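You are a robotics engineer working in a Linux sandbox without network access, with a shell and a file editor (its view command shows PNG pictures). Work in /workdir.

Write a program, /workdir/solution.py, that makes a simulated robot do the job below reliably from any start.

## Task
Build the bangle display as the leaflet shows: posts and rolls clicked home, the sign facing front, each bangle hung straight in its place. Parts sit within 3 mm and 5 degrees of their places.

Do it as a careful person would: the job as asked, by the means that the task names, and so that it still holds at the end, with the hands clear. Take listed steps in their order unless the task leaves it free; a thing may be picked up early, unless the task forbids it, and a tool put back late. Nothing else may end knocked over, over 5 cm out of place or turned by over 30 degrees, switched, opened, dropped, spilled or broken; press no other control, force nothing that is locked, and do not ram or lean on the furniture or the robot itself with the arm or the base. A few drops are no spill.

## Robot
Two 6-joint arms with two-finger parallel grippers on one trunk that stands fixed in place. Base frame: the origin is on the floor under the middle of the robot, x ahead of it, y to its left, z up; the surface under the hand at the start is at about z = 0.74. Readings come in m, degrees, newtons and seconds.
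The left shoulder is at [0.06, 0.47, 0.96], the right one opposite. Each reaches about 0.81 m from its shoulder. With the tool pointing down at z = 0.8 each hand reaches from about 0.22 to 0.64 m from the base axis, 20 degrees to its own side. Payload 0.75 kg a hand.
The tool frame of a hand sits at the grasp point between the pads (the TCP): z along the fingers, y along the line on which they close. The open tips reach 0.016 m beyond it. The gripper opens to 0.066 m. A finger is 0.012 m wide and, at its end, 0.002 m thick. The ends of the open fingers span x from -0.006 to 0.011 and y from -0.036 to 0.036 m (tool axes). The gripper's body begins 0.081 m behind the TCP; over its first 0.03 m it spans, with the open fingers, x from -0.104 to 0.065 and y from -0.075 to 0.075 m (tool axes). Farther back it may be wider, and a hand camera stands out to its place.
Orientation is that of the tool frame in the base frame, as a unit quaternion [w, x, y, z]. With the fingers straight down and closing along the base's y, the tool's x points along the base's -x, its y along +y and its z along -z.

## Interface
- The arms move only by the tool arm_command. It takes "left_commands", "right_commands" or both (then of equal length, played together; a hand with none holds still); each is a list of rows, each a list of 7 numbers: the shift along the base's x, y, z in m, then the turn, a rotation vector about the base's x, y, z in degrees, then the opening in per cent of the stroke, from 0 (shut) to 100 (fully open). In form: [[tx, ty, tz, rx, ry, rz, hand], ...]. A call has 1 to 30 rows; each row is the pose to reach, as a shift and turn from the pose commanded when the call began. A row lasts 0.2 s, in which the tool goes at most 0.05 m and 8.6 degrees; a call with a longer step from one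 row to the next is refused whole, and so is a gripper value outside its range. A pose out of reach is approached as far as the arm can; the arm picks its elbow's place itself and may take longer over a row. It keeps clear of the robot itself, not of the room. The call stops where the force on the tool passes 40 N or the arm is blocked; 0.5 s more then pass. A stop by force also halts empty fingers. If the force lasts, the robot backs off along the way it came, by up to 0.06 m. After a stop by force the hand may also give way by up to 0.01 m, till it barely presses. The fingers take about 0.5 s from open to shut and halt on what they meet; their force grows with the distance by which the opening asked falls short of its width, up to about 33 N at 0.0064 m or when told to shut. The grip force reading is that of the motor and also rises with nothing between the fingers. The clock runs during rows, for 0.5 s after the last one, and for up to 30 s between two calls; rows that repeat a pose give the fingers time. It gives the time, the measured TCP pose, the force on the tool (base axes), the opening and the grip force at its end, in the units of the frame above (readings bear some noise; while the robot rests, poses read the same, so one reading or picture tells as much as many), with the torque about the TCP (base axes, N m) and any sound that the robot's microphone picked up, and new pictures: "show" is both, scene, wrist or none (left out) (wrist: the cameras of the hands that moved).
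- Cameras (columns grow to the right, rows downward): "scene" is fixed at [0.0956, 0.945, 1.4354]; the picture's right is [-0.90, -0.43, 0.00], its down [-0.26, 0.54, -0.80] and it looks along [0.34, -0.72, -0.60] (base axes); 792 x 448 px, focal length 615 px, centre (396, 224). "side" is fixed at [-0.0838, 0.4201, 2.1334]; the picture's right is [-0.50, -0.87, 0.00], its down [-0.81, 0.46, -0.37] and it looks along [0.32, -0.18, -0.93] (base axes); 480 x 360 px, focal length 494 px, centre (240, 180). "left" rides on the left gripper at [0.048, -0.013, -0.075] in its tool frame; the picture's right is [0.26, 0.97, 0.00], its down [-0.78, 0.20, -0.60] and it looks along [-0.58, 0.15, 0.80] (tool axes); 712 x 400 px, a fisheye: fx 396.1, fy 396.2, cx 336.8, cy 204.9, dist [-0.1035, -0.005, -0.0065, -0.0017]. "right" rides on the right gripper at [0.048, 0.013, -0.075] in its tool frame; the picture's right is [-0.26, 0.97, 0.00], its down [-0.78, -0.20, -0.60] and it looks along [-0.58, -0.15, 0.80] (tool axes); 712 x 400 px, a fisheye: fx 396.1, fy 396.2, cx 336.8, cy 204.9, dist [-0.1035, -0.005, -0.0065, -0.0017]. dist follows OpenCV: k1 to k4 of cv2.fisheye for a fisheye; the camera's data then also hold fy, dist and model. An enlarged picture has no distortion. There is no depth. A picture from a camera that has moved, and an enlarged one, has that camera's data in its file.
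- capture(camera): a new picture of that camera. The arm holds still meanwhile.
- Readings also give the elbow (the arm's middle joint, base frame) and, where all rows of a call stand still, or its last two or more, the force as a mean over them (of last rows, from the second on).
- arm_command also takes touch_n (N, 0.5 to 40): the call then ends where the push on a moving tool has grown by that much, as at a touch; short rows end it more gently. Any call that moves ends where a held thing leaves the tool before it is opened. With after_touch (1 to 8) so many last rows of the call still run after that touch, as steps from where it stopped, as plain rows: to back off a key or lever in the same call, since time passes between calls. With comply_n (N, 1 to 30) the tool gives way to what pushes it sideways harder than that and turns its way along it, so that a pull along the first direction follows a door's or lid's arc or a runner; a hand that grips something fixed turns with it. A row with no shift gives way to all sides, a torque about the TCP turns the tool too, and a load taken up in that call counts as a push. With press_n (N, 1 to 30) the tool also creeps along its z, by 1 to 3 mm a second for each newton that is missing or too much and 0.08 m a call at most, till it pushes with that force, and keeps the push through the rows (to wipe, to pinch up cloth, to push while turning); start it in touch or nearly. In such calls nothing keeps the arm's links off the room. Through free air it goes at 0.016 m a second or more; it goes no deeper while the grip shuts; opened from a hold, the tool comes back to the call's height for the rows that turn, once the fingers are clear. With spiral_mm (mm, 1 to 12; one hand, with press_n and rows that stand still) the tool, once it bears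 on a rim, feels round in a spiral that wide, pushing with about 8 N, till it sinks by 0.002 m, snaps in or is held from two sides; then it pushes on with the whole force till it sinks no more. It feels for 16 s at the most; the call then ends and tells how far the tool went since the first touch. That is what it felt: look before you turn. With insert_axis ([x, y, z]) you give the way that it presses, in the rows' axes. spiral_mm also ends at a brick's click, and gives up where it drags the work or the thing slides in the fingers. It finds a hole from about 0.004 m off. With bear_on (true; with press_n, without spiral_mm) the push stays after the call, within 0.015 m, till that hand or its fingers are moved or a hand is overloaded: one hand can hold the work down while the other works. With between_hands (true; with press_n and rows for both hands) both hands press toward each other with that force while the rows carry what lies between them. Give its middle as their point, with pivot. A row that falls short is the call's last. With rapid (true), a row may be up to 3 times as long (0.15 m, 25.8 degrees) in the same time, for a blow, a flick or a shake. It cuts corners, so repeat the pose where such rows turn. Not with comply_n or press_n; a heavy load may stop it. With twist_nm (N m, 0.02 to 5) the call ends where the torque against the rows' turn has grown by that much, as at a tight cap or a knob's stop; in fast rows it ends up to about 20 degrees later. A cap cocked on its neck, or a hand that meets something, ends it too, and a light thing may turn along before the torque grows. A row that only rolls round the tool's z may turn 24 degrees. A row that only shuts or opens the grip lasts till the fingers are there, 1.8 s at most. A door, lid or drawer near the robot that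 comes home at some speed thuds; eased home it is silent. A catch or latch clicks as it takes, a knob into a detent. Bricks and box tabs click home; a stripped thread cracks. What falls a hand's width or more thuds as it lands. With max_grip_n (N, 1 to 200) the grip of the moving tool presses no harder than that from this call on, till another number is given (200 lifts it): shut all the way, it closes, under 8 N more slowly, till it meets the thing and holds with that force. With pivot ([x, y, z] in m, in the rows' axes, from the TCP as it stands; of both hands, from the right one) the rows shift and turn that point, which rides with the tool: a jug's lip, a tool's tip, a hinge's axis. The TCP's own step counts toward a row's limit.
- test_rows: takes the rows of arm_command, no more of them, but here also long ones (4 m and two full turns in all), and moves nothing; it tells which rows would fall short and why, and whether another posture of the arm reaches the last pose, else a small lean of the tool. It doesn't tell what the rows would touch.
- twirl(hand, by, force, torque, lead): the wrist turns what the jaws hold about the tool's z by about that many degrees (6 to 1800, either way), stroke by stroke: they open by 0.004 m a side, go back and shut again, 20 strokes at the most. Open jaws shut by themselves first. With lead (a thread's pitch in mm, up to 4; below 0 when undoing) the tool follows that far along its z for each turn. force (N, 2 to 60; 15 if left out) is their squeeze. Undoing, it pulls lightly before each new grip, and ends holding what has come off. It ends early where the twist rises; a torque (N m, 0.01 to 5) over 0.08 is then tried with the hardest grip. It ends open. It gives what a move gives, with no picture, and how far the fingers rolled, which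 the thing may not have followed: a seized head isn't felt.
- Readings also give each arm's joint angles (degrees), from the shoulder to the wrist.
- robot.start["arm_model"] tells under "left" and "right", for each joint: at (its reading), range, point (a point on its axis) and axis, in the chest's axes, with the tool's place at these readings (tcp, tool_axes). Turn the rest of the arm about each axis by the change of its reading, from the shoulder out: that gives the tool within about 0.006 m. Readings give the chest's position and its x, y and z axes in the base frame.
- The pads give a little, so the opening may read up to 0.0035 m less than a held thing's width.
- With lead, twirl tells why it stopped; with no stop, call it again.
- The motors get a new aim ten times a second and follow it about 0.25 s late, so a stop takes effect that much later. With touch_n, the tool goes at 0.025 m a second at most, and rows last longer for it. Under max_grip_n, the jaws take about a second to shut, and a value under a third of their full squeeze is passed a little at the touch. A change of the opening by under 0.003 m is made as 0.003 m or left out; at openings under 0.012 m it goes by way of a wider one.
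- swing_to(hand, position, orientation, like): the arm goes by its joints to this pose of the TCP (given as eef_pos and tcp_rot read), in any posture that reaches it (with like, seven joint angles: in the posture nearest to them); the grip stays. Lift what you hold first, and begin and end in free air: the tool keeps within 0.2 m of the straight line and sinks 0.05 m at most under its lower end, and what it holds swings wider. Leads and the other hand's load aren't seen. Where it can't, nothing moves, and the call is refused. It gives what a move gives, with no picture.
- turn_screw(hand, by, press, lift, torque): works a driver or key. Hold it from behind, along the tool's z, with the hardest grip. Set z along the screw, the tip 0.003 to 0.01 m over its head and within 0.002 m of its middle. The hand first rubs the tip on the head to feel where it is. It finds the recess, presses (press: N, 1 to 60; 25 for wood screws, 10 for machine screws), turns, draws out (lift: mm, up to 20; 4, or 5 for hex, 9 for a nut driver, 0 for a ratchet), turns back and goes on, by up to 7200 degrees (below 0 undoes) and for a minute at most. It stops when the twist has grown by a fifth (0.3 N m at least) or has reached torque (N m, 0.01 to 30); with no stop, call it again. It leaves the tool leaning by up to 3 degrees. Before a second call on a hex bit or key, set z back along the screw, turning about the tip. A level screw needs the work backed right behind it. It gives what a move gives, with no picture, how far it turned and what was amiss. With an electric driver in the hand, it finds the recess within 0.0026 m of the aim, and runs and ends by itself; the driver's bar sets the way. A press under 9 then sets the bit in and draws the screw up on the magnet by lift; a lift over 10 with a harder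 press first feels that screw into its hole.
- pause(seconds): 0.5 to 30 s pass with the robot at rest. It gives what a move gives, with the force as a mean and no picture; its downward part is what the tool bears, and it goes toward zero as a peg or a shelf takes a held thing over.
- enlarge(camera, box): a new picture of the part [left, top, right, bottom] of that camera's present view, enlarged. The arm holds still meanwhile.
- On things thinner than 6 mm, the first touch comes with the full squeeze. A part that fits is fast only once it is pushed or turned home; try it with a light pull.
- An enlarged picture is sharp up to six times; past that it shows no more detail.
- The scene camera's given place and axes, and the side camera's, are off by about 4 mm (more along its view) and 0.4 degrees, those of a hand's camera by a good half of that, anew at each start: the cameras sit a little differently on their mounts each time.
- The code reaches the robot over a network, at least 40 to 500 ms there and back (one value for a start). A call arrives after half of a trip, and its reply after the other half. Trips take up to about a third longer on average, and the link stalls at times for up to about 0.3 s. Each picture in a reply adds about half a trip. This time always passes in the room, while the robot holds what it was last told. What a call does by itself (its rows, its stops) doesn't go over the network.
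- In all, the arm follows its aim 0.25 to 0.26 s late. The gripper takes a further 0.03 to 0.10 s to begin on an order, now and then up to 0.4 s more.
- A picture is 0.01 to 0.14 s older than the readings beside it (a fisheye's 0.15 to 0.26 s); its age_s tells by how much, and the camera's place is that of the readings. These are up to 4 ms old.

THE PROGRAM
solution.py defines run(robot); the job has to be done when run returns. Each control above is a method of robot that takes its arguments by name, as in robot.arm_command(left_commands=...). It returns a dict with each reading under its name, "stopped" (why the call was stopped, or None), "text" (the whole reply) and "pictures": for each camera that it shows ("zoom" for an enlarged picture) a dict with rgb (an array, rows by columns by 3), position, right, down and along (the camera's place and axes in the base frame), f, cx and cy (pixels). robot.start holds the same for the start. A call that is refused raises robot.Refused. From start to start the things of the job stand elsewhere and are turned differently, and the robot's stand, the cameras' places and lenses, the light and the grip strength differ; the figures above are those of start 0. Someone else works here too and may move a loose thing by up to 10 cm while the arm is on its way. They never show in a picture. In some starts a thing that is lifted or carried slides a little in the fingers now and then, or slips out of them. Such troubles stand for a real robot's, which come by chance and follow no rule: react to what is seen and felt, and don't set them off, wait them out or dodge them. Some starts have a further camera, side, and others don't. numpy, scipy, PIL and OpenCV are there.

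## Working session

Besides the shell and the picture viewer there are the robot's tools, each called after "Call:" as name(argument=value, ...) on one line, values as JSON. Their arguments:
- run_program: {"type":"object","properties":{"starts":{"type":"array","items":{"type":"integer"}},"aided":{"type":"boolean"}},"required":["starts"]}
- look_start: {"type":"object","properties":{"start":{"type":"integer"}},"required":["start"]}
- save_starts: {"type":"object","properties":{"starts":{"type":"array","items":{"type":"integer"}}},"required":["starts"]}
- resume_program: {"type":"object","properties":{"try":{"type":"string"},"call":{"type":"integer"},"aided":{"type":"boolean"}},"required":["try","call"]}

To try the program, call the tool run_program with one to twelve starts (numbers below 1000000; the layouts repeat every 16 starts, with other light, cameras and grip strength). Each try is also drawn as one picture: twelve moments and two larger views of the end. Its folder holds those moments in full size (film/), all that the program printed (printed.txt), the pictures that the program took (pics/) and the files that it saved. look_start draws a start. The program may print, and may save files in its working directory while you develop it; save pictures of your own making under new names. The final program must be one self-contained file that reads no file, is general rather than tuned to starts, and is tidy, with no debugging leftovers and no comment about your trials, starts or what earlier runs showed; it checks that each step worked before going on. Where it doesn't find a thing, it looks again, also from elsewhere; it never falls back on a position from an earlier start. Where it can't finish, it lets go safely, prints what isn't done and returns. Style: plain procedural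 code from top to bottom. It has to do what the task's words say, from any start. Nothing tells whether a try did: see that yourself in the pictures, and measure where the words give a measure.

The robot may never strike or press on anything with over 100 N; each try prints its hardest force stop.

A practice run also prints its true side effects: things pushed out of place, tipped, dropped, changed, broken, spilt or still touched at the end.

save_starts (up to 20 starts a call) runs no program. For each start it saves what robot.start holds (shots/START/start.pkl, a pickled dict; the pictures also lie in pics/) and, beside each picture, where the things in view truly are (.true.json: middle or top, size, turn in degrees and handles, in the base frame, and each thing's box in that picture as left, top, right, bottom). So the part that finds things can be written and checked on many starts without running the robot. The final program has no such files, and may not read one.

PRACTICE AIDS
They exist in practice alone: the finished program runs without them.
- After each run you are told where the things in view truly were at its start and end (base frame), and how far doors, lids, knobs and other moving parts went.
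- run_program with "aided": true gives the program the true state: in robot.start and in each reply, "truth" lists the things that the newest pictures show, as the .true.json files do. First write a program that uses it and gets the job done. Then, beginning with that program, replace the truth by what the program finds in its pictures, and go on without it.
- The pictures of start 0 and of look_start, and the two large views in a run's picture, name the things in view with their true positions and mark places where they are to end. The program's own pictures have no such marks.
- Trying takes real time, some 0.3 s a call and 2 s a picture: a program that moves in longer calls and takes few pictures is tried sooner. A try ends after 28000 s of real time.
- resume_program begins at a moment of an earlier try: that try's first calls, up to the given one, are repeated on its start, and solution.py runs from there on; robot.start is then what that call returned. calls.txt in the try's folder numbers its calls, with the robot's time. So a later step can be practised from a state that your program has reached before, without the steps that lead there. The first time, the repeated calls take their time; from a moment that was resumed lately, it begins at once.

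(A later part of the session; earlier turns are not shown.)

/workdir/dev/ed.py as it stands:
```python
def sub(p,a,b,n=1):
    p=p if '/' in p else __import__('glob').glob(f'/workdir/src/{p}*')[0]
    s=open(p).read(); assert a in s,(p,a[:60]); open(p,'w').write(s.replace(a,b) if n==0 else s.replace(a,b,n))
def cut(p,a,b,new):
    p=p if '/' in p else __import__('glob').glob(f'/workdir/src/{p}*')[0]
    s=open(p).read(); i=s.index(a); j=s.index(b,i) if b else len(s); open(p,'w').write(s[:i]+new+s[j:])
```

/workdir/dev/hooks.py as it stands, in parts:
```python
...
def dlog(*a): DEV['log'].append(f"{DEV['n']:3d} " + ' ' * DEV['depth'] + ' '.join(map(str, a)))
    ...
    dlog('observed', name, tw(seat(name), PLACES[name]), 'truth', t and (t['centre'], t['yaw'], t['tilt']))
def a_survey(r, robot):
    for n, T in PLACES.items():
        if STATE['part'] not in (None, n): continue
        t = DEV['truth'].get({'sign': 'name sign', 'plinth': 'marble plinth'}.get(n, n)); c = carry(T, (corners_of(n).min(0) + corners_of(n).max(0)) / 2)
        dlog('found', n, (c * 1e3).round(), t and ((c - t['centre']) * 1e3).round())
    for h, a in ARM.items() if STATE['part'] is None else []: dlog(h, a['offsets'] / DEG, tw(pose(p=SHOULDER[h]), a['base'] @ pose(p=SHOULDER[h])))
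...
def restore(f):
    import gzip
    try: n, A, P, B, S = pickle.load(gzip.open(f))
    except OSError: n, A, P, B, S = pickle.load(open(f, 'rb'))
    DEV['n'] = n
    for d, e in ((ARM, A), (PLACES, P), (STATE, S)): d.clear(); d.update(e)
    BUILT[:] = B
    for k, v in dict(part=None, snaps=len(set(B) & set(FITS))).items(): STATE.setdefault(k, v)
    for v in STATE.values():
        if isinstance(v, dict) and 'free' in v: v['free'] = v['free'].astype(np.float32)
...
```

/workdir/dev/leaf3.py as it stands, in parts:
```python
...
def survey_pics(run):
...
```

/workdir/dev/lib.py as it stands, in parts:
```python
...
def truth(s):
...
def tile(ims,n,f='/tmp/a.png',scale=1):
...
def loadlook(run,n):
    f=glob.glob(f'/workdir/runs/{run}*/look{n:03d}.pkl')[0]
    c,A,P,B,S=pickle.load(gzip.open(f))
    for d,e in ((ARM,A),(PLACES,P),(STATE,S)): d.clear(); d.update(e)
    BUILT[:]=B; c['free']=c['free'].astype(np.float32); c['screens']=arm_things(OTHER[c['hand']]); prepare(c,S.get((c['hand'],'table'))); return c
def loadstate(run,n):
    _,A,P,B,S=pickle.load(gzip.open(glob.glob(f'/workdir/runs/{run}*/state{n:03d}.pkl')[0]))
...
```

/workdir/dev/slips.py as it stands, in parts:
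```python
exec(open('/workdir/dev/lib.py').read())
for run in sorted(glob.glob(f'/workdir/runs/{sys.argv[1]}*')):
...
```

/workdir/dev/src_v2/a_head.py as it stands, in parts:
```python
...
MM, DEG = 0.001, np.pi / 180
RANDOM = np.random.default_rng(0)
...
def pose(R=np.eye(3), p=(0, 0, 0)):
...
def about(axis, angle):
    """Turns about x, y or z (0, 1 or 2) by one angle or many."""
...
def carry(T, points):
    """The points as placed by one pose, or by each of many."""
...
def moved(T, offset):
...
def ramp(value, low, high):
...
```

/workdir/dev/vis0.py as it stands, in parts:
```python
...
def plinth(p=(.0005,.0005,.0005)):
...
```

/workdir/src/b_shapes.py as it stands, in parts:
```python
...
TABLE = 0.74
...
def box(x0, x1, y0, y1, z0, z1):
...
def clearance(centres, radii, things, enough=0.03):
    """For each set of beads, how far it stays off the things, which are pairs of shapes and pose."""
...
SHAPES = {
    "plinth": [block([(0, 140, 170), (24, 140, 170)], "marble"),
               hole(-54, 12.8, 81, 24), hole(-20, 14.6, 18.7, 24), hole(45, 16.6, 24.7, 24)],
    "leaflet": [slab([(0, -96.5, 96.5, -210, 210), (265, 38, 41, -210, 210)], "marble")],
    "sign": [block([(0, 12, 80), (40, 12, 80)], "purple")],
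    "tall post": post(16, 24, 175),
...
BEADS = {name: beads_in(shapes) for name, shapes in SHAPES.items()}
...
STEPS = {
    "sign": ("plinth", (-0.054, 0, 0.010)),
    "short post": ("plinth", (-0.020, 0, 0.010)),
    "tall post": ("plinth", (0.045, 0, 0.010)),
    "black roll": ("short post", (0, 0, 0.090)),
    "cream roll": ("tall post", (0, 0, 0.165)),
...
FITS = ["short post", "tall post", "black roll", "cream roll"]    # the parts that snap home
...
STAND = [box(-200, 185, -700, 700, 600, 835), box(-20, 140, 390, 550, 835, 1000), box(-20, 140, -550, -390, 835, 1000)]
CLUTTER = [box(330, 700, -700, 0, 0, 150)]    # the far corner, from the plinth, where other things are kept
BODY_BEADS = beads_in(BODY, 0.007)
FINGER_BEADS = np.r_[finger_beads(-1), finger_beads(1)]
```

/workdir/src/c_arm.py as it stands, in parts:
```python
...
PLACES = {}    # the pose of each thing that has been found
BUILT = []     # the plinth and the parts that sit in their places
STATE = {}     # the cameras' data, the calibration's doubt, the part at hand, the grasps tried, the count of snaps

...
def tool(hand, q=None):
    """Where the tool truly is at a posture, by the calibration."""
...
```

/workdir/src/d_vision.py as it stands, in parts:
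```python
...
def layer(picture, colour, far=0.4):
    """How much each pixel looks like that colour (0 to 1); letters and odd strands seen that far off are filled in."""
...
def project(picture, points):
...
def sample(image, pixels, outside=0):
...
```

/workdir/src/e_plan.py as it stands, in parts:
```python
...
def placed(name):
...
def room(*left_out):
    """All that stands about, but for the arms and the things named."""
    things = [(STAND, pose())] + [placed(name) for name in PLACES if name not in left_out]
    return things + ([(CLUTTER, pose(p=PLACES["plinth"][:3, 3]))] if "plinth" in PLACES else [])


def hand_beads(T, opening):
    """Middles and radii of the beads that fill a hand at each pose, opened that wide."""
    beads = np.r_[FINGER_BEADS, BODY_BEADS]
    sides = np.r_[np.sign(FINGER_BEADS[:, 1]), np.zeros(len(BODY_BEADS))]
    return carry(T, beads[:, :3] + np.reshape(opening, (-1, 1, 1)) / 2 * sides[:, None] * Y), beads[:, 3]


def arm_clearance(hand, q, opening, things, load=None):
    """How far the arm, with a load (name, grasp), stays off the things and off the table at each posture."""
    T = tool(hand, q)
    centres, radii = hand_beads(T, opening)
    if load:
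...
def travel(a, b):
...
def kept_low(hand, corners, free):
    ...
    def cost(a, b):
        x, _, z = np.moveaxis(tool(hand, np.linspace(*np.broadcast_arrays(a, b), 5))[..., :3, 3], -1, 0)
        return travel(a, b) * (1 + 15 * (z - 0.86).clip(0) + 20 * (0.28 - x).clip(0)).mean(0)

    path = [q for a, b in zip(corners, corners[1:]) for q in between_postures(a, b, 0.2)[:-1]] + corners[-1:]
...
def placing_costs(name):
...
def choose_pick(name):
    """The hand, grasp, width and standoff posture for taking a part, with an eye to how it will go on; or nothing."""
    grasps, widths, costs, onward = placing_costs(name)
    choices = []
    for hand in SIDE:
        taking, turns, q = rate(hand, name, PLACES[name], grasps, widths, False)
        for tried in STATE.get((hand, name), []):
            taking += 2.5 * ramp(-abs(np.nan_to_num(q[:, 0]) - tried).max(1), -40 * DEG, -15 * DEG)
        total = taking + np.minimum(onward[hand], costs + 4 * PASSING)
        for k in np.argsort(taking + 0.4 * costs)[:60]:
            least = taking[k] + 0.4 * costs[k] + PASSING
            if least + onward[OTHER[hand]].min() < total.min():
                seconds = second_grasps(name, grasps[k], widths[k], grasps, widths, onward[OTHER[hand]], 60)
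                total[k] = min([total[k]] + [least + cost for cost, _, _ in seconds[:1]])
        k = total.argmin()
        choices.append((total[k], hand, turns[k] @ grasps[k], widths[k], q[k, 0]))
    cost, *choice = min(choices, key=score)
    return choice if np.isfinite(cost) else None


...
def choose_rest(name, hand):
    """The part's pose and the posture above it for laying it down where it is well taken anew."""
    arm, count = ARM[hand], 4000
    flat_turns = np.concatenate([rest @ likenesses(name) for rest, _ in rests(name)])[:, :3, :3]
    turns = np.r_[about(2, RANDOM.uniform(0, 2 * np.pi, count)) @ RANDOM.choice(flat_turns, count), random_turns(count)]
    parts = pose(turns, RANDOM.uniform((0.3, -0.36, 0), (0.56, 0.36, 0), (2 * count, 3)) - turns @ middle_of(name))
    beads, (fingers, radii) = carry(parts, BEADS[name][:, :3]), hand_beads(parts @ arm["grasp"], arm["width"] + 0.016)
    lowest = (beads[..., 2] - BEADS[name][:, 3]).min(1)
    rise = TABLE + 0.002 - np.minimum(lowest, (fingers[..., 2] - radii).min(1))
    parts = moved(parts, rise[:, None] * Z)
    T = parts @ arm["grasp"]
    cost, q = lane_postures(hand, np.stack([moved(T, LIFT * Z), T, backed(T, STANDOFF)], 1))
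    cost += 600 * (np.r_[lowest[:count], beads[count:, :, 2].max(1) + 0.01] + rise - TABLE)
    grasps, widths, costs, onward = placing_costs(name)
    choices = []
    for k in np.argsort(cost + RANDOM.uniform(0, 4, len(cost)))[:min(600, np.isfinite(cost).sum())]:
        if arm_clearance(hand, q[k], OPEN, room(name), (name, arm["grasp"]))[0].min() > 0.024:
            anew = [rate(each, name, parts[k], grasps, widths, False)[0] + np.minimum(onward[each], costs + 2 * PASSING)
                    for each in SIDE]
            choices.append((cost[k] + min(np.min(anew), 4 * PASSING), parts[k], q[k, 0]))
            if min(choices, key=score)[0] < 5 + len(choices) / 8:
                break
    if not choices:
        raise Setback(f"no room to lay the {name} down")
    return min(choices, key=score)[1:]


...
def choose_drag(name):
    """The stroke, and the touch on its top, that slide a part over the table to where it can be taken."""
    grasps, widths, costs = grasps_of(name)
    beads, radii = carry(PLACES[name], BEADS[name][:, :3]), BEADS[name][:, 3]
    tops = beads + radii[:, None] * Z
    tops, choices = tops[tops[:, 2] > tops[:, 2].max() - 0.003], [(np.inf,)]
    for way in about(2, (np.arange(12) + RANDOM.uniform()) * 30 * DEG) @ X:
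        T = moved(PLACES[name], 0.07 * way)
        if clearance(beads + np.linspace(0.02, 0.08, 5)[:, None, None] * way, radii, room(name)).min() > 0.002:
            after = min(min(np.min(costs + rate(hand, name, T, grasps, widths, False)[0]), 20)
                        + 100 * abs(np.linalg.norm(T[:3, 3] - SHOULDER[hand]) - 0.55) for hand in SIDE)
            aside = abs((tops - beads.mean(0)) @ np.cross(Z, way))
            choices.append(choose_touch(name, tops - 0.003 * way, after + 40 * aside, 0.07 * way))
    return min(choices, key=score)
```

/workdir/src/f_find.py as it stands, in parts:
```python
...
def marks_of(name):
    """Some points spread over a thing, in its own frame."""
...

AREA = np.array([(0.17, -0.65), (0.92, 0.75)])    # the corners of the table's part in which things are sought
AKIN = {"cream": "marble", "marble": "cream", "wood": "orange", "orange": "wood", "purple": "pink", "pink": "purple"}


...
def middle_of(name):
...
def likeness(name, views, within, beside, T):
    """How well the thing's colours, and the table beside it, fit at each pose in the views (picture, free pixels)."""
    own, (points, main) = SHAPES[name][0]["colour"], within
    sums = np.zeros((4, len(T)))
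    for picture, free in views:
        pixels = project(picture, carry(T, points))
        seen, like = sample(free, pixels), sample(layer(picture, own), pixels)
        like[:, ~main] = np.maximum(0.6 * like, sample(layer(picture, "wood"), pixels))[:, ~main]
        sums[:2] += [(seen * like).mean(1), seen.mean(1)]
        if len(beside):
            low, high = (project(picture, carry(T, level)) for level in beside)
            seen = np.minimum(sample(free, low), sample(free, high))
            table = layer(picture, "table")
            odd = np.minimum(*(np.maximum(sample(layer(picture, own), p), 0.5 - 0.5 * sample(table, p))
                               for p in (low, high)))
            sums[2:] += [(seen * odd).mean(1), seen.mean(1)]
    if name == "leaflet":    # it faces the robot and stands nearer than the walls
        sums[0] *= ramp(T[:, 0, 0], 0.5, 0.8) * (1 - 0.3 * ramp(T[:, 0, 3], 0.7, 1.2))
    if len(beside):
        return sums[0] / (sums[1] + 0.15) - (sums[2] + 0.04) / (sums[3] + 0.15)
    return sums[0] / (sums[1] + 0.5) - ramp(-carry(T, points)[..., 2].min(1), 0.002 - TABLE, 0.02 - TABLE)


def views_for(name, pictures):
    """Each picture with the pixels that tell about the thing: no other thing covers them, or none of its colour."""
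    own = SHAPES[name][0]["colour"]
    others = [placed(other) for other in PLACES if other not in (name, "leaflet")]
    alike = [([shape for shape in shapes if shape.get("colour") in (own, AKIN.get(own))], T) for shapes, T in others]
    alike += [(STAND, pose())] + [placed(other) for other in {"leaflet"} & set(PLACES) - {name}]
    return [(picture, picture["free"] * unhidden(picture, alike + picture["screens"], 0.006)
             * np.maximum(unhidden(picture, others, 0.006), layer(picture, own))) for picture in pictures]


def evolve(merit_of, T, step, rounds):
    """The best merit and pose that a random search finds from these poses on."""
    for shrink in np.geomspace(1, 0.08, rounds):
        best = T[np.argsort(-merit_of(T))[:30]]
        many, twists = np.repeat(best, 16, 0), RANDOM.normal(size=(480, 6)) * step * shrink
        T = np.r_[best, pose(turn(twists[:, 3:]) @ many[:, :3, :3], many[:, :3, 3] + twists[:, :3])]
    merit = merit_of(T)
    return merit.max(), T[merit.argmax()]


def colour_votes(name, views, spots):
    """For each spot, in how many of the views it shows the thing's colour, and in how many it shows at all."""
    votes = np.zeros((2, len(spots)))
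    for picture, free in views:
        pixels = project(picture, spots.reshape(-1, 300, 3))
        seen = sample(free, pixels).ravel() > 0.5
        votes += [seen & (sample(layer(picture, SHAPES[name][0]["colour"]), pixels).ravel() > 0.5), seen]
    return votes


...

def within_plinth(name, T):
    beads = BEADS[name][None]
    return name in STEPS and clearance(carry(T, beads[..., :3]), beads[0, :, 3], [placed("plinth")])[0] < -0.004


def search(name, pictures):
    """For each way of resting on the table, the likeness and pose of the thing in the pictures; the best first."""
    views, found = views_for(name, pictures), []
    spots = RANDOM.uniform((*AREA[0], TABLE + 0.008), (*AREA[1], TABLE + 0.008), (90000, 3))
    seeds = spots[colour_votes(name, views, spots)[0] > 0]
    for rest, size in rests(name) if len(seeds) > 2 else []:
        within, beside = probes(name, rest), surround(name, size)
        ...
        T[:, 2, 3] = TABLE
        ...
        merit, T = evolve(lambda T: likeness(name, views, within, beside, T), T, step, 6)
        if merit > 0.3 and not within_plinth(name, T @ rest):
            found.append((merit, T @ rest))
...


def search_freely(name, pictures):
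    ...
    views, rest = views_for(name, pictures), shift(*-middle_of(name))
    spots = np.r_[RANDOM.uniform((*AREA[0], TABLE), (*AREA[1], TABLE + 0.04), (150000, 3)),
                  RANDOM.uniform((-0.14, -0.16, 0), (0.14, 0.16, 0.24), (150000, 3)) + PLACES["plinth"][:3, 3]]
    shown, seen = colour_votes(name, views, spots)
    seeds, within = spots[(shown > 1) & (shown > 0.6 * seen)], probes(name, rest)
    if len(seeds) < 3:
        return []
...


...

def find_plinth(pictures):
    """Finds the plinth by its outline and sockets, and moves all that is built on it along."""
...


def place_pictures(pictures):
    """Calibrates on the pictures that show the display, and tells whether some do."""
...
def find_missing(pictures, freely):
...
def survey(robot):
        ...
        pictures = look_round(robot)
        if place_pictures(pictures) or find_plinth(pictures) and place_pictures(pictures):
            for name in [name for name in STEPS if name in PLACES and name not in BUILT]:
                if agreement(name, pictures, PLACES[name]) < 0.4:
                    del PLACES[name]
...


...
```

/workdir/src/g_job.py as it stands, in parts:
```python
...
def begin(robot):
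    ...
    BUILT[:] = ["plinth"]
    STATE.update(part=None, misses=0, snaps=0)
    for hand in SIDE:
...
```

```bash
cd /workdir && cp -r src dev/src_v3 && cat > /tmp/e.py <<'E'
exec(open('/workdir/dev/ed.py').read())
sub('b','''BODY_BEADS =''','''WALL = [box(50, 500, -2000, 2000, 0, 2000)]    # what may stand beyond an edge of the table
BODY_BEADS =''')
sub('c','''STATE = {}     # the cameras' data, the calibration's doubt, the part at hand, the grasps tried, the count of snaps''',
'''STATE = {}     # the cameras' data, the calibration's doubt, the table's corners, the part at hand, the snaps heard''')
sub('e','''    things = [(STAND, pose())] + [placed(name) for name in PLACES if name not in left_out]
    return things + ([(CLUTTER, pose(p=PLACES["plinth"][:3, 3]))] if "plinth" in PLACES else [])
''','''    things = [(STAND, pose())] + [placed(name) for name in PLACES if name not in left_out]
    things += [(WALL, pose(about(2, angle * DEG), [*STATE["corners"][k], 0])) for k, angle in ((0, -90), (1, 0), (1, 90))]
    return things + ([(CLUTTER, pose(p=PLACES["plinth"][:3, 3]))] if "plinth" in PLACES else [])


def inland(points):
    """How far each point lies inside the table's edges."""
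    low, high = STATE["corners"]
    return np.minimum(points[..., :2] - low, high - points[..., :2]).min(-1)


def spots_on_table(count, lowest, highest):
    low, high = STATE["corners"]
    return RANDOM.uniform((*low, TABLE + lowest), (*high, TABLE + highest), (count, 3))
''')
sub('e','''        x, _, z = np.moveaxis(tool(hand, np.linspace(*np.broadcast_arrays(a, b), 5))[..., :3, 3], -1, 0)
        return travel(a, b) * (1 + 15 * (z - 0.86).clip(0) + 20 * (0.28 - x).clip(0)).mean(0)
''','''        points = tool(hand, np.linspace(*np.broadcast_arrays(a, b), 5))[..., :3, 3]
        return travel(a, b) * (1 + 15 * (points[..., 2] - 0.86).clip(0) + 20 * (0.09 - inland(points)).clip(0)).mean(0)
''')
sub('e','''RANDOM.uniform((0.3, -0.36, 0), (0.56, 0.36, 0), (2 * count, 3)) - turns @ middle_of(name))''',
'''RANDOM.uniform((0.3, -0.36, 0), (0.6, 0.36, 0), (2 * count, 3)) - turns @ middle_of(name))''')
sub('e','''    grasps, widths, costs, onward = placing_costs(name)
    choices = []
    for k in np.argsort(cost + RANDOM''','''    cost[inland(beads).min(1) < np.repeat([0.06, 0.1], count)] = np.inf
    grasps, widths, costs, onward = placing_costs(name)
    choices = []
    for k in np.argsort(cost + RANDOM''')
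sub('e','''        T = moved(PLACES[name], 0.07 * way)
        if clearance(beads + np.linspace(0.02, 0.08, 5)[:, None, None] * way, radii, room(name)).min() > 0.002:
''','''        T, track = moved(PLACES[name], 0.07 * way), beads + np.linspace(0.02, 0.08, 5)[:, None, None] * way
        if clearance(track, radii, room(name)).min() > 0.002 and inland(track[-1]).min() > 0.02:
''')
sub('f','''AREA = np.array([(0.17, -0.65), (0.92, 0.75)])    # the corners of the table's part in which things are sought
''','')
sub('f','''def colour_votes(name, views, spots):
    """For each spot, in how many of the views it shows the thing's colour, and in how many it shows at all."""''',
'''def colour_votes(colour, views, spots):
    """For each spot, in how many of the views it shows that colour, and in how many it shows at all."""''')
sub('f','''sample(layer(picture, SHAPES[name][0]["colour"]), pixels).ravel() > 0.5), seen]''','''sample(layer(picture, colour), pixels).ravel() > 0.5), seen]''')
sub('f','''def within_plinth(name, T):
    beads = BEADS[name][None]
    return name in STEPS and clearance(carry(T, beads[..., :3]), beads[0, :, 3], [placed("plinth")])[0] < -0.004
''','''def may_lie(name, T):
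    """Whether a thing can be at that pose: over the table, and not within the plinth."""
    beads, solids = BEADS[name][None], [placed("plinth")] if name in STEPS else []
    return inland(carry(T, middle_of(name))) > 0 and clearance(carry(T, beads[..., :3]), beads[0, :, 3], solids) > -0.004
''')
sub('f','''    spots = RANDOM.uniform((*AREA[0], TABLE + 0.008), (*AREA[1], TABLE + 0.008), (90000, 3))
    seeds = spots[colour_votes(name, views, spots)[0] > 0]
''','''    spots = spots_on_table(90000, 0.008, 0.008)
    seeds = spots[colour_votes(SHAPES[name][0]["colour"], views, spots)[0] > 0]
''')
sub('f','if merit > 0.3 and not within_plinth(name, T @ rest):','if merit > 0.3 and may_lie(name, T @ rest):')
sub('f','''np.r_[RANDOM.uniform((*AREA[0], TABLE), (*AREA[1], TABLE + 0.04), (150000, 3)),''','''np.r_[spots_on_table(150000, 0, 0.04),''')
sub('f','shown, seen = colour_votes(name, views, spots)','shown, seen = colour_votes(SHAPES[name][0]["colour"], views, spots)')
sub('f','''def find_plinth(pictures):''','''def find_table(pictures):
    """Finds the near right and the far left corner of the table's top."""
    xs, ys = np.linspace(0.1, 1.3, 150), np.linspace(-1.2, 1.2, 300)
    spots = np.array([(x, y, TABLE) for x in xs for y in ys])
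    shown = colour_votes("table", [(picture, picture["free"]) for picture in pictures], spots)[0].reshape(150, 300) > 0
    xs, ys = xs[shown.sum(1) > 20], ys[shown.sum(0) > 15]
    if len(xs) > 50 and len(ys) > 100:
        STATE["corners"] = np.array([(xs[0], ys[0]), (xs[-1], ys[-1])])


def find_plinth(pictures):''')
sub('f','''        if place_pictures(pictures) or find_plinth(pictures) and place_pictures(pictures):
''','''        if place_pictures(pictures) or find_plinth(pictures) and place_pictures(pictures):
            find_table(pictures)
''')
sub('g','STATE.update(part=None, misses=0, snaps=0)','STATE.update(part=None, misses=0, snaps=0, corners=np.array([(0.17, -0.65), (0.92, 0.75)]))')
sub('/workdir/dev/hooks.py',"dict(part=None, snaps=len(set(B) & set(FITS)))","dict(part=None, snaps=len(set(B) & set(FITS)), corners=(P['plinth'][:2, 3] if 'plinth' in P else np.array([.455, .05])) + np.array([(-.28, -.7), (.5, .7)]))")
sub('/workdir/dev/hooks.py',"def a_survey(r, robot):\n","def a_survey(r, robot):\n    dlog('table', (STATE['corners'] - PLACES['plinth'][:2, 3]).ravel())\n")
sub('/workdir/dev/lib.py',"    BUILT[:]=B; c['free']","    STATE.setdefault('corners',np.array([(0.17, -0.65), (0.92, 0.75)])); BUILT[:]=B; c['free']")
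sub('/workdir/dev/lib.py',"    BUILT[:]=B\n","    BUILT[:]=B; STATE.setdefault('corners',PLACES['plinth'][:2,3]+np.array([(-.28,-.7),(.5,.7)]) if 'plinth' in P else np.array([(0.17, -0.65), (0.92, 0.75)]))\n")
E
python3 /tmp/e.py; cat > dev/tab2.py <<'E'
exec(open('dev/leaf3.py').read().split("if __name__")[0])
import time
for d in sorted(glob.glob('runs/'+sys.argv[1])):
    pics,_=survey_pics(d[5:]); STATE['corners']=np.zeros((2,2)); t=time.time(); find_table(pics)
    print(d,PLACES['plinth'][:2,3],((STATE['corners']-PLACES['plinth'][:2,3]).ravel()*1e3).round(),round(time.time()-t,2))
E
python3 dev/tab2.py '01[3789]_*'
```

```text
runs/013_start100 [0.5  0.04] [-272. -698.  525.  691.] 0.07
runs/013_start101 [0.44 0.05] [-321. -698.  525.  698.] 0.08
runs/013_start103 [0.55 0.  ] [-269. -697.  520.  715.] 0.06
runs/013_start104 [ 0.45 -0.  ] [-300. -700.  521.  712.] 0.05
runs/013_start107 [0.61 0.05] [-272. -690.  525.  707.] 0.13
runs/013_start108 [0.6  0.05] [-278. -698.  527.  707.] 0.08
runs/013_start109 [0.5  0.05] [-267. -699.  530.  713.] 0.07
runs/013_start110 [ 0.55 -0.01] [-273. -695.  516.  702.] 0.05
runs/013_start96 [0.45 0.15] [-307. -700.  523.  696.] 0.06
runs/013_start97 [0.5  0.04] [-272. -706.  517.  699.] 0.06
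runs/013_start98 [0.55 0.  ] [-275. -690.  531.  715.] 0.07
runs/013_start99 [0.45 0.  ] [-304. -695.  517.  710.] 0.05
runs/017_start114 [0.55 0.01] [-276. -708.  521.  705.] 0.1
runs/017_start117 [0.45 0.05] [-292. -691.  521.  706.] 0.07
runs/017_start118 [0.45 0.  ] [-320. -695.  518.  702.] 0.06
runs/017_start119 [ 0.56 -0.  ] [-270. -707.  527.  706.] 0.07
runs/017_start121 [0.5  0.05] [-372. -696.  522.  708.] 0.06
runs/017_start122 [0.45 0.05] [-346. -692.  524.  704.] 0.11
runs/017_start123 [0.61 0.05] [-425. -703.  526.  702.] 0.05
runs/017_start124 [0.6  0.05] [-277. -700.  528.  705.] 0.05
runs/017_start125 [0.5  0.05] [-275. -700.  523.  713.] 0.05
runs/017_start126 [ 0.55 -0.  ] [-274. -691.  523.  705.] 0.05
runs/017_start127 [0.46 0.05] [-291. -696.  523.  701.] 0.05
runs/017_start128 [0.45 0.15] [-304. -697.  517.  700.] 0.04
runs/018_start129 [0.5  0.05] [-267. -693.  522.  704.] 0.05
runs/018_start131 [ 0.45 -0.  ] [-327. -692.  527.  697.] 0.05
runs/018_start133 [0.45 0.05] [-319. -704.  527.  709.] 0.05
runs/018_start135 [0.55 0.  ] [-267. -703.  522.  709.] 0.05
runs/018_start137 [0.5  0.05] [-363. -696.  523.  701.] 0.06
runs/018_start138 [0.45 0.06] [-330. -694.  524.  703.] 0.06
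runs/018_start139 [0.61 0.05] [-273. -701.  524.  703.] 0.06
runs/018_start140 [0.6  0.05] [-269. -698.  520.  699.] 0.06
runs/018_start141 [0.51 0.05] [-368. -697.  526.  700.] 0.06
runs/018_start142 [0.55 0.  ] [-273. -696.  524.  709.] 0.08
runs/018_start143 [0.45 0.05] [-346. -689.  524.  707.] 0.12
runs/018_start144 [0.45 0.15] [-288. -697.  518.  716.] 0.05
runs/019_start146 [0.56 0.  ] [-271. -699.  527.  713.] 0.05
runs/019_start148 [0.5  0.05] [-349. -699.  521.  697.] 0.05
runs/019_start150 [0.45 0.  ] [-295. -696.  526.  701.] 0.05
runs/019_start151 [0.55 0.  ] [-267. -711.  522.  709.] 0.05
runs/019_start152 [ 0.45 -0.  ] [-323. -699.  515.  706.] 0.05
runs/019_start155 [0.61 0.05] [-273. -695.  533.  710.] 0.05
runs/019_start156 [0.6  0.05] [-423. -693.  511.  704.] 0.04
runs/019_start157 [0.5  0.05] [-364. -708.  522.  705.] 0.05
runs/019_start159 [0.45 0.05] [-318. -698.  520.  699.] 0.05
runs/019_start162 [0.56 0.  ] [-270. -707.  527.  698.] 0.05
runs/019_start167 [0.55 0.  ] [-275. -703.  522.  702.] 0.05
runs/019_start171 [0.6  0.05] [-279. -702.  445.  695.] 0.06
```

```bash
cd /workdir && cat > /tmp/t.py <<'E'
exec(open('dev/leaf3.py').read().split("if __name__")[0])
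ims=[]
for d in ['019_start156','017_start123','017_start121','018_start137','019_start148','018_start143','018_start144','018_start138']:
    pics,_=survey_pics(d)
    xs, ys = np.linspace(0.1, 1.3, 150), np.linspace(-1.2, 1.2, 300)
    spots = np.array([(x, y, TABLE) for x in xs for y in ys])
    sh,se = colour_votes("table", [(picture, picture["free"]) for picture in pics], spots).reshape(2,150,300)
    print(d,PLACES['plinth'][0,3].round(3),(sh>0).sum(1)[:32],(sh>0.5*se).sum(1)[:32],sep='\n')
    ims.append(np.dstack([(sh>0)*255,(sh>.5*se)*255,(se>0)*120]).astype(np.uint8)[::-1,::-1])
tile(ims,4,scale=1.3)
E
python3 /tmp/t.py
```

```text
019_start156
0.603
[  0   0   0   0   1   1   3   1   0   6  23  32  39  26  26  21  28  23   8  12   5  10   6   3   7   5   3   3  76 175 177 176]
[  0   0   0   0   0   0   1   0   0   0   4   7   6   2   1   0   0   0   0   0   0   0   0   0   0   0   0   0   9 173 176 175]
017_start123
0.605
[  5   5   3   0   3   5   5   3   0   7  24  31  52  50  38  40  27  22   6   9   8   8   7   4   4   6   4   6  39 171 175 175]
[  0   1   0   0   0   1   1   1   0   0   4   1   3   2   0   2   0   0   0   0   0   0   0   0   0   0   0   0   0 171 175 175]
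017_start121
0.504
[  2  13  18  13  31  24   9   5   2   7   5   3   1   5   4   3  45 165 165 164 162 154 159 161 162 161 162 161 158 154 154 154]
[  1   1   4   5  12  11   1   0   0   0   0   0   0   0   0   0   0 156 164 164 159 151 154 155 155 155 154 154 151 145 149 146]
018_start137
0.503
[  0   0   0   1   6  23  25  27  21  13  10  14  12  13  13   9  57 149 158 175 173 169 173 174 174 174 175 173 173 168 169 168]
[  0   0   0   1   2  14  16  21  10   8   7   5   5   5   0   0  17 105 103 113 111 102 117 120 130 124 129 132 130 127 125 122]
019_start148
0.498
[  0   0   6  20  18  16  28  56  20  16  21  22  16  11  12  40 130 174 174 174 174 169 168 166 169 168 162 164 161 152 155 168]
[  0   0   6  15  13  10   9  36  13   4   3   3   0   0   0   0 120 174 174 174 170 167 166 150 157 157 155 153 148 142 150 155]
018_start143
0.454
[ 18  27  36  40  43  46  22   2   5   2  22 166 163 164 163 162 162 160 156 151 149 159 157 158 158 154 156 157 155 145 139 139]
[ 12  18  22  27  26  25  10   2   0   0  19 166 163 164 163 162 161 149 135 134 141 148 147 149 148 144 150 151 151 140 135 137]
018_start144
0.452
[ 12  11   9   8   8   9   5   1  32   3  47 157 175 174 172 163 164 170 172 170 171 171 166 162 171 174 175 175 173 169 171 166]
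[  2   1   1   1   3   6   1   0  25   0  11 157 175 174 168 153 150 157 157 158 159 159 154 152 165 172 175 175 172 169 171 160]
018_start138
0.446
[  0   7  27  19  25  20   5   8   0  31 147 173 173 173 173 173 169 165 161 156 163 163 163 161 152 152 150 150 157 154 151 151]
[  0   4   6   6   7   6   1   0   0  30 135 173 173 173 173 170 163 160 150 141 144 146 145 142 138 136 136 144 157 154 151 151]
```

View /tmp/a.png

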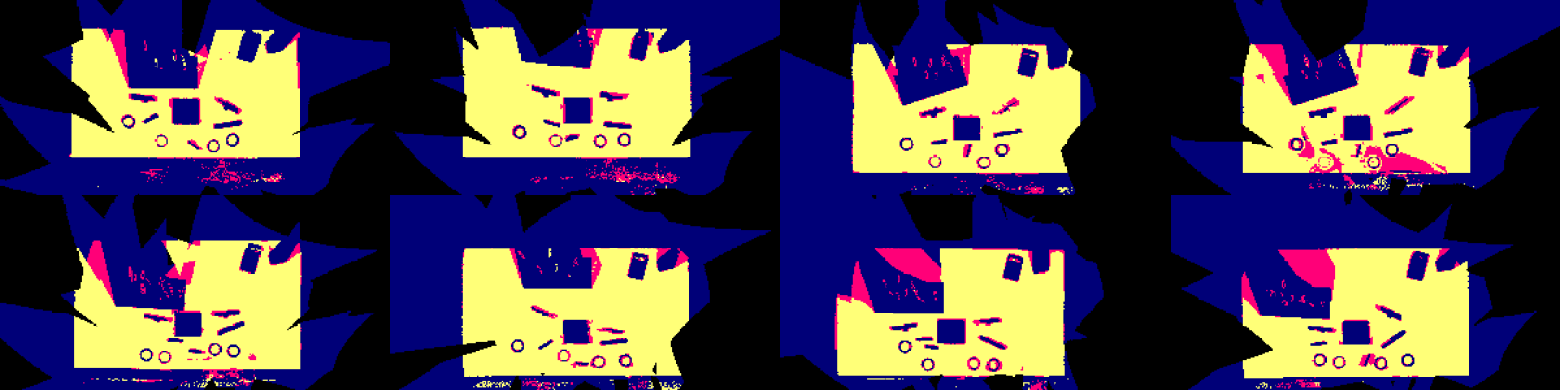

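```bash
cd /workdir && cat > /tmp/e.py <<'E'
exec(open('/workdir/dev/ed.py').read())
cut('f','''    xs, ys = xs[shown.sum(1) > 20]''','def find_plinth','''    broad, xs, ys = xs[shown.sum(1) > 90], xs[shown.sum(1) > 25], ys[shown.sum(0) > 20]
    if len(broad) > 10:
        STATE["corners"] = np.array([(broad[0], ys[0]), (xs[-1], ys[-1])])


''')
E
python3 /tmp/e.py; cat > dev/tab2.py <<'E'
exec(open('dev/leaf3.py').read().split("if __name__")[0])
import time
reps=int(sys.argv[2])
for d in sorted(glob.glob('runs/'+sys.argv[1])):
    pics,_=survey_pics(d[5:]); loadstate(d[5:],int(sorted(glob.glob(d+'/state*.pkl'))[1][-7:-4])); was=dict(PLACES)
    STATE['corners']=np.zeros((2,2)); find_table(pics); out=[]
    for r in range(reps):
        for n in list(PLACES):
            if n!='plinth': del PLACES[n]
        find_missing(pics,False)
        for n in SHAPES:
            if n not in PLACES: out.append((n,'missing'))
            elif n in was:
                e=np.linalg.norm(carry(PLACES[n],middle_of(n))-carry(was[n],middle_of(n)))
                if e>(0.04 if n=='leaflet' else 0.02): out.append((n,(carry(PLACES[n],middle_of(n))*1e3).round(),round(e*1e3)))
    print(d[5:],((STATE['corners']-PLACES['plinth'][:2,3]).ravel()*1e3).round(),*out,flush=True)
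E
export OMP_NUM_THREADS=1 OPENBLAS_NUM_THREADS=1; (python3 dev/tab2.py '01[37]_*' 2 > /tmp/t1.txt & python3 dev/tab2.py '01[89]_*' 2 > /tmp/t2.txt; wait); cat /tmp/t1.txt /tmp/t2.txt
```

```text
013_start100 [-264. -698.  525.  691.] ('tall post', 'missing')
013_start101 [-264. -698.  525.  698.]
013_start103 [-269. -697.  520.  715.]
013_start104 [-292. -692.  521.  712.]
013_start107 [-272. -690.  525.  707.] ('leaflet', 'missing') ('leaflet', 'missing')
013_start108 [-270. -698.  527.  707.]
013_start109 [-267. -699.  530.  713.]
013_start110 [-273. -695.  508.  702.]
013_start96 [-266. -700.  523.  696.]
013_start97 [-272. -706.  517.  699.]
013_start98 [-275. -674.  522.  715.]
013_start99 [-264. -695.  517.  710.]
017_start114 [-268. -700.  521.  705.]
017_start117 [-268. -691.  521.  706.]
017_start118 [-264. -695.  518.  702.]
017_start119 [-270. -699.  527.  697.]
017_start121 [-267. -696.  522.  708.]
017_start122 [-265. -692.  524.  704.]
017_start123 [-272. -695.  518.  702.] ('leaflet', 'missing')
017_start124 [-277. -700.  528.  705.]
017_start125 [-267. -700.  523.  705.]
017_start126 [-266. -691.  523.  705.]
017_start127 [-266. -696.  523.  701.]
017_start128 [-264. -697.  517.  700.]
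018_start129 [-267. -693.  522.  704.]
018_start131 [-302. -692.  527.  697.]
018_start133 [-270. -704.  527.  709.]
018_start135 [-267. -703.  522.  709.]
018_start137 [-266. -696.  523.  701.]
018_start138 [-265. -694.  524.  703.]
018_start139 [-273. -701.  524.  703.] ('leaflet', array([1000.,  172.,  872.]), 52) ('leaflet', array([1001.,  173.,  872.]), 52)
018_start140 [-269. -698.  520.  699.]
018_start141 [-271. -697.  526.  700.] ('leaflet', 'missing') ('leaflet', array([762., 386., 872.]), 136)
018_start142 [-273. -696.  524.  709.]
018_start143 [-265. -689.  524.  699.] ('cream roll', array([936., 415., 759.]), 757)
018_start144 [-264. -697.  518.  716.]
019_start146 [-271. -699.  527.  713.]
019_start148 [-269. -699.  521.  697.] ('cream roll', array([529., 232., 759.]), 948) ('cream roll', array([619., 309., 753.]), 1023)
019_start150 [-263. -696.  526.  701.]
019_start151 [-267. -703.  522.  709.]
019_start152 [-299. -699.  515.  706.]
019_start155 [-273. -695.  525.  710.] ('leaflet', array([1000.,  173.,  872.]), 1061) ('leaflet', array([1000.,  173.,  872.]), 1062)
019_start156 [-270. -693.  511.  704.] ('black roll', array([750., 344., 759.]), 21)
019_start157 [-340. -708.  522.  705.]
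019_start159 [-270. -698.  520.  699.] ('black roll', array([928.,   5., 759.]), 440)
019_start162 [-270. -707.  519.  698.]
019_start167 [-267. -703.  522.  702.] ('black roll', array([672., 173., 759.]), 102) ('black roll', array([671., 172., 759.]), 102)
019_start171 [-271. -702.  429.  695.]
```

```bash
cd /workdir && cat > /tmp/t.py <<'E'
exec(open('dev/leaf3.py').read().split("if __name__")[0])
ims=[]
for d,name in [('019_start148','cream roll'),('018_start143','cream roll'),('019_start159','black roll'),('019_start167','black roll'),('013_start100','tall post'),('018_start141','leaflet')]:
    pics,_=survey_pics(d); loadstate(d,int(sorted(glob.glob('runs/'+d+'/state*.pkl'))[1][-7:-4])); was=dict(PLACES)
    if d.endswith('148'): loadstate(d,317); was[name]=PLACES[name]; loadstate(d,int(sorted(glob.glob('runs/'+d+'/state*.pkl'))[1][-7:-4]))
    find_table(pics)
    for n in list(SHAPES)[list(SHAPES).index(name):]: PLACES.pop(n,None)
    print(d,name,(carry(was[name],middle_of(name))*1e3).round())
    for k in range(4): print('   ',[(round(m,2),(carry(T,middle_of(name))*1e3).round()) for m,T in search(name,pics)])
    views=views_for(name,pics); c0=carry(was[name],middle_of(name))
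    spots=spots_on_table(90000,.008,.008); v=colour_votes(SHAPES[name][0]['colour'],views,spots); near=np.linalg.norm(spots-c0,axis=1)<.09
    print('    seeds',(v[0]>0).sum(),((v[0]>0)&near).sum(),'majority',(v[0]>.5*v[1]).sum(),((v[0]>.5*v[1])&near).sum())
    best=sorted(pics,key=lambda c:-sample(c['free'],project(c,carry(was[name],marks_of(name)))).mean())[:3]
    for c in best:
        u=project(c,c0[None])[0].astype(int); im=np.pad(np.hstack([c['rgb']]),((100,100),(100,100),(0,0))); la=np.pad(layer(c,SHAPES[name][0]['colour']),100)
        u=u.clip(0,(711,399)); cr=im[u[1]+20:u[1]+180,u[0]+20:u[0]+180]; l=(la[u[1]+20:u[1]+180,u[0]+20:u[0]+180]*255).astype(np.uint8)
        ims+= [cr,np.dstack([l]*3)]
tile(ims,6,scale=1.2)
E
python3 /tmp/t.py
```

```text
019_start148 cream roll [ 560. -187.  759.]
    []
    []
    [(np.float64(0.63), array([529., 232., 759.])), (np.float64(0.58), array([ 555., -188.,  753.]))]
    []
    seeds 2924 534 majority 1617 227
018_start143 cream roll [ 457. -170.  759.]
    []
    [(np.float64(0.75), array([ 457., -170.,  759.])), (np.float64(0.61), array([ 459., -165.,  753.]))]
    [(np.float64(0.75), array([ 456., -170.,  759.]))]
    [(np.float64(0.75), array([ 457., -170.,  759.]))]
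    seeds 4493 583 majority 2571 364
019_start159 black roll [561. 245. 759.]
    [(np.float64(0.66), array([952.,   5., 759.])), (np.float64(0.54), array([564., 249., 753.]))]
    [(np.float64(0.65), array([878., -21., 759.])), (np.float64(0.54), array([564., 249., 753.]))]
    [(np.float64(0.65), array([878., -21., 759.])), (np.float64(0.54), array([564., 249., 753.]))]
    [(np.float64(0.65), array([878., -21., 759.])), (np.float64(0.54), array([564., 249., 753.]))]
    seeds 1835 478 majority 1089 370
019_start167 black roll [763. 128. 759.]
    [(np.float64(0.83), array([671., 172., 759.])), (np.float64(0.77), array([768., 145., 753.]))]
    [(np.float64(0.84), array([671., 173., 759.])), (np.float64(0.77), array([768., 144., 753.]))]
    [(np.float64(0.84), array([671., 172., 759.])), (np.float64(0.77), array([769., 144., 753.]))]
    [(np.float64(0.83), array([671., 172., 759.])), (np.float64(0.77), array([768., 145., 753.]))]
    seeds 1991 356 majority 1565 235
013_start100 tall post [ 478. -222.  752.]
    []
    [(np.float64(0.94), array([ 480., -221.,  748.])), (np.float64(0.94), array([ 478., -221.,  752.]))]
    []
    []
    seeds 949 524 majority 687 442
018_start141 leaflet [847. 280. 872.]
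    [(np.float64(0.81), array([763., 392., 872.]))]
    [(np.float64(0.81), array([763., 393., 872.]))]
    [(np.float64(0.81), array([762., 391., 872.]))]
    [(np.float64(0.81), array([762., 391., 872.]))]
    seeds 21318 0 majority 17155 0
```

View /tmp/a.png

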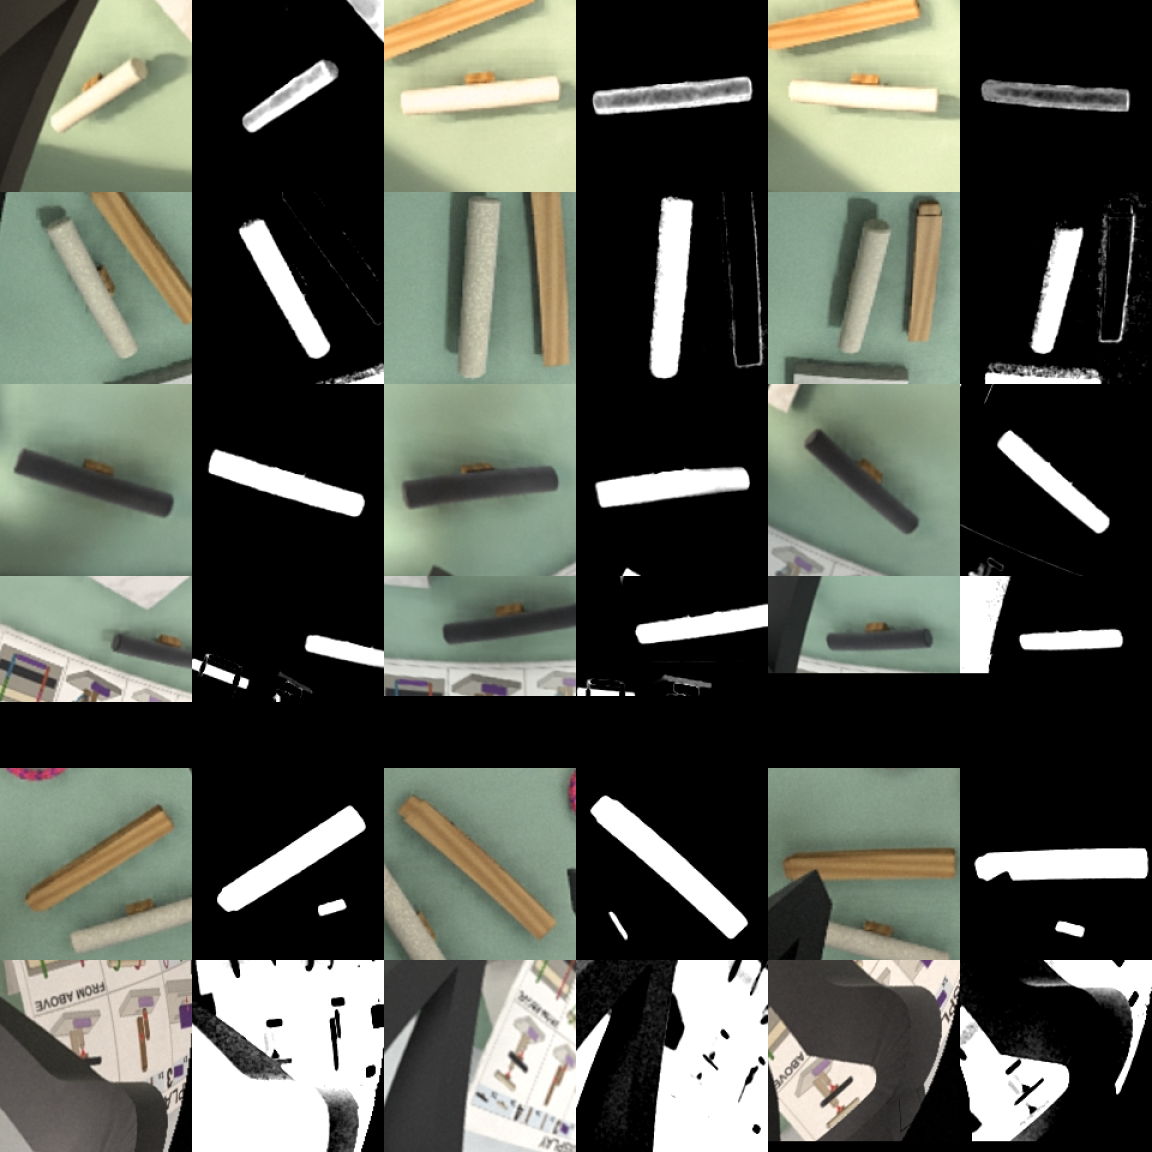

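```bash
cd /workdir && cat > /tmp/e.py <<'E'
exec(open('/workdir/dev/ed.py').read())
sub('f','''        best = T[np.argsort(-merit_of(T))[:30]]
''','''        merit = merit_of(T)
        best = np.argsort(-merit)[:400]
        crowding = np.tril(np.linalg.norm(T[best, None, :3, 3] - T[best, :3, 3], axis=2) < 0.07).sum(1)
        best = T[best[np.argsort(0.03 * crowding - merit[best])[:30]]]
''')
sub('f','''    """The best merit and pose that a random search finds from these poses on."""''','''    """The best merit and pose that a random search finds from these poses on, following up several places."""''')
sub('f','''        sums[0] *= ramp(T[:, 0, 0], 0.5, 0.8) * (1 - 0.3 * ramp(T[:, 0, 3], 0.7, 1.2))
''','''        sums[0] *= ramp(T[:, 0, 0], 0.5, 0.8) * (1 - 0.3 * ramp(T[:, 0, 3], 0.7, 1.2))
    if name in STEPS:        # parts are laid out round the plinth
        sums[0] *= 1 - 0.4 * ramp(np.linalg.norm(T[:, :3, 3] - PLACES["plinth"][:3, 3], axis=1), 0.33, 0.55)
    sums[0] *= ramp(inland(T[:, :3, 3]), 0, 0.015)
''')
cut('f','def may_lie(name, T):','def search(name','''def within_plinth(name, T):
    beads = BEADS[name][None]
    return name in STEPS and clearance(carry(T, beads[..., :3]), beads[0, :, 3], [placed("plinth")])[0] < -0.004


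''')
sub('f','if merit > 0.3 and may_lie(name, T @ rest):','if merit > 0.3 and not within_plinth(name, T @ rest):')
sub('f','''    shown = colour_votes("table", [(picture, picture["free"]) for picture in pictures], spots)[0].reshape(150, 300) > 0
''','''    shown, seen = colour_votes("table", [(picture, picture["free"]) for picture in pictures], spots)
    shown = (shown > 0.4 * seen).reshape(150, 300)
''')
E
python3 /tmp/e.py; sed -i 's/^    best=sorted(pics.*/    best=[]/; s/^tile(ims.*//' /tmp/t.py; python3 /tmp/t.py
```

```text
019_start148 cream roll [ 560. -187.  759.]
    [(np.float64(0.63), array([529., 232., 759.])), (np.float64(0.58), array([ 554., -188.,  753.]))]
    [(np.float64(0.63), array([529., 232., 759.])), (np.float64(0.58), array([ 554., -188.,  753.]))]
    [(np.float64(0.63), array([529., 232., 759.])), (np.float64(0.58), array([ 555., -188.,  753.]))]
    [(np.float64(0.63), array([529., 232., 759.])), (np.float64(0.57), array([ 555., -188.,  753.]))]
    seeds 2924 534 majority 1617 227
018_start143 cream roll [ 457. -170.  759.]
    [(np.float64(0.75), array([ 456., -170.,  759.])), (np.float64(0.61), array([ 459., -164.,  753.]))]
    [(np.float64(0.75), array([ 456., -170.,  759.])), (np.float64(0.61), array([ 458., -165.,  753.]))]
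    [(np.float64(0.75), array([ 457., -170.,  759.])), (np.float64(0.61), array([ 459., -164.,  753.]))]
    [(np.float64(0.75), array([ 456., -170.,  759.])), (np.float64(0.61), array([ 458., -165.,  753.]))]
    seeds 4493 583 majority 2571 364
019_start159 black roll [561. 245. 759.]
    [(np.float64(0.65), array([562., 245., 759.])), (np.float64(0.54), array([564., 249., 753.]))]
    [(np.float64(0.65), array([561., 245., 759.])), (np.float64(0.54), array([564., 249., 753.]))]
    [(np.float64(0.65), array([561., 245., 759.])), (np.float64(0.49), array([568., 245., 753.]))]
    [(np.float64(0.65), array([561., 245., 759.])), (np.float64(0.54), array([564., 249., 753.]))]
    seeds 1835 478 majority 1089 370
019_start167 black roll [763. 128. 759.]
    [(np.float64(0.84), array([671., 173., 759.])), (np.float64(0.77), array([768., 145., 753.]))]
    [(np.float64(0.83), array([672., 173., 759.])), (np.float64(0.77), array([768., 145., 753.]))]
    [(np.float64(0.84), array([671., 173., 759.])), (np.float64(0.77), array([768., 146., 753.]))]
    [(np.float64(0.83), array([671., 173., 759.])), (np.float64(0.73), array([676., 173., 753.]))]
    seeds 1991 356 majority 1565 235
013_start100 tall post [ 478. -222.  752.]
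    [(np.float64(0.94), array([ 480., -221.,  748.])), (np.float64(0.94), array([ 478., -222.,  752.]))]
    [(np.float64(0.94), array([ 481., -221.,  748.]))]
    [(np.float64(0.94), array([ 480., -221.,  748.]))]
    [(np.float64(0.94), array([ 478., -221.,  752.]))]
    seeds 935 526 majority 677 444
018_start141 leaflet [847. 280. 872.]
    [(np.float64(0.81), array([763., 391., 872.]))]
    [(np.float64(0.81), array([762., 392., 872.]))]
    [(np.float64(0.81), array([762., 392., 872.]))]
    [(np.float64(0.81), array([763., 391., 872.]))]
    seeds 21285 0 majority 17170 0
```

```bash
cd /workdir && cat > /tmp/e.py <<'E'
exec(open('/workdir/dev/ed.py').read())
cut('f','def within_plinth(name, T):','def search(name','')
sub('f','if merit > 0.3 and not within_plinth(name, T @ rest):','if merit > 0.3:')
cut('f','''    if name == "leaflet":    # it faces''','def views_for','''    shown = sums[0] * ramp(inland(T[:, :3, 3]), 0, 0.015)
    if name == "leaflet":    # it faces the robot
        shown *= ramp(T[:, 0, 0], 0.5, 0.8)
    if name in STEPS:        # parts are laid out round the plinth
        shown *= 1 - 0.4 * ramp(np.linalg.norm(T[:, :3, 3] - PLACES["plinth"][:3, 3], axis=1), 0.33, 0.55)
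    if not len(beside):
        return shown / (sums[1] + 0.5) - ramp(-carry(T, points)[..., 2].min(1), 0.002 - TABLE, 0.02 - TABLE)
    if name in STEPS:
        shown *= ramp(clearance(carry(T, points), np.zeros(len(points)), [placed("plinth")]), -0.007, -0.002)
    return shown / (sums[1] + 0.15) - (sums[2] + 0.04) / (sums[3] + 0.15)


''')
sub('f','''AKIN = {"cream": "marble", "marble": "cream", "wood": "orange", "orange": "wood", "purple": "pink", "pink": "purple"}
''','''AKIN = [{"cream", "marble"}, {"cream", "black"}, {"wood", "orange"}, {"purple", "pink"}]    # colours easily mixed up
''')
sub('f','''    alike = [([shape for shape in shapes if shape.get("colour") in (own, AKIN.get(own))], T) for shapes, T in others]
''','''    alike = [([each for each in shapes if {own, each.get("colour")} in [{own}, *AKIN]], T) for shapes, T in others]
''')
E
python3 /tmp/e.py; python3 - <<'E'
import re
s=open('/workdir/dev/tab2.py').read()
s=s.replace("""            elif n in was:
                e=np.linalg.norm(carry(PLACES[n],middle_of(n))-carry(was[n],middle_of(n)))
""","""            else:
                tn={'sign':'name sign','plinth':'marble plinth'}.get(n,n); t=[v for k,v in th.items() if k==tn or n=='leaflet' and n in k]
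                if not t: continue
                e=np.linalg.norm((carry(PLACES[n],middle_of(n))-t[0]['centre'])[:2])
""").replace("out=[]","out=[]; th=truth(int(d.split('start')[1])%16)").replace("0.04 if","0.06 if").replace("else 0.02","else 0.025")
open('/workdir/dev/tab2.py','w').write(s)
E
python3 - <<'E'
import os; os.chdir('/workdir')
exec(open('dev/lib.py').read())
for s in (11,12,13): print({k:(v['centre'],v['yaw'],v['size']) for k,v in truth(s).items() if 'leaf' in k})
E
export OMP_NUM_THREADS=1 OPENBLAS_NUM_THREADS=1; (python3 dev/tab2.py '01[37]_*' 2 > /tmp/t1.txt & python3 dev/tab2.py '01[89]_*' 2 > /tmp/t2.txt; wait); cat /tmp/t1.txt /tmp/t2.txt | awk 'NF>5 || $2<"[-285"' | grep -E "\(|\[-(29|3)"
```

```text
{}
{}
{'leaflet': ([0.755, 0.383, 0.873], -94.0, [0.42, 0.193, 0.265])}
019_start156 [-270. -693.  511.  704.] ('black roll', array([752., 347., 759.]), 89) ('black roll', array([752., 342., 759.]), 87)
019_start159 [-270. -698.  520.  699.] ('sign', array([225.,  58., 760.]), 54) ('sign', array([225.,  48., 760.]), 47)
```

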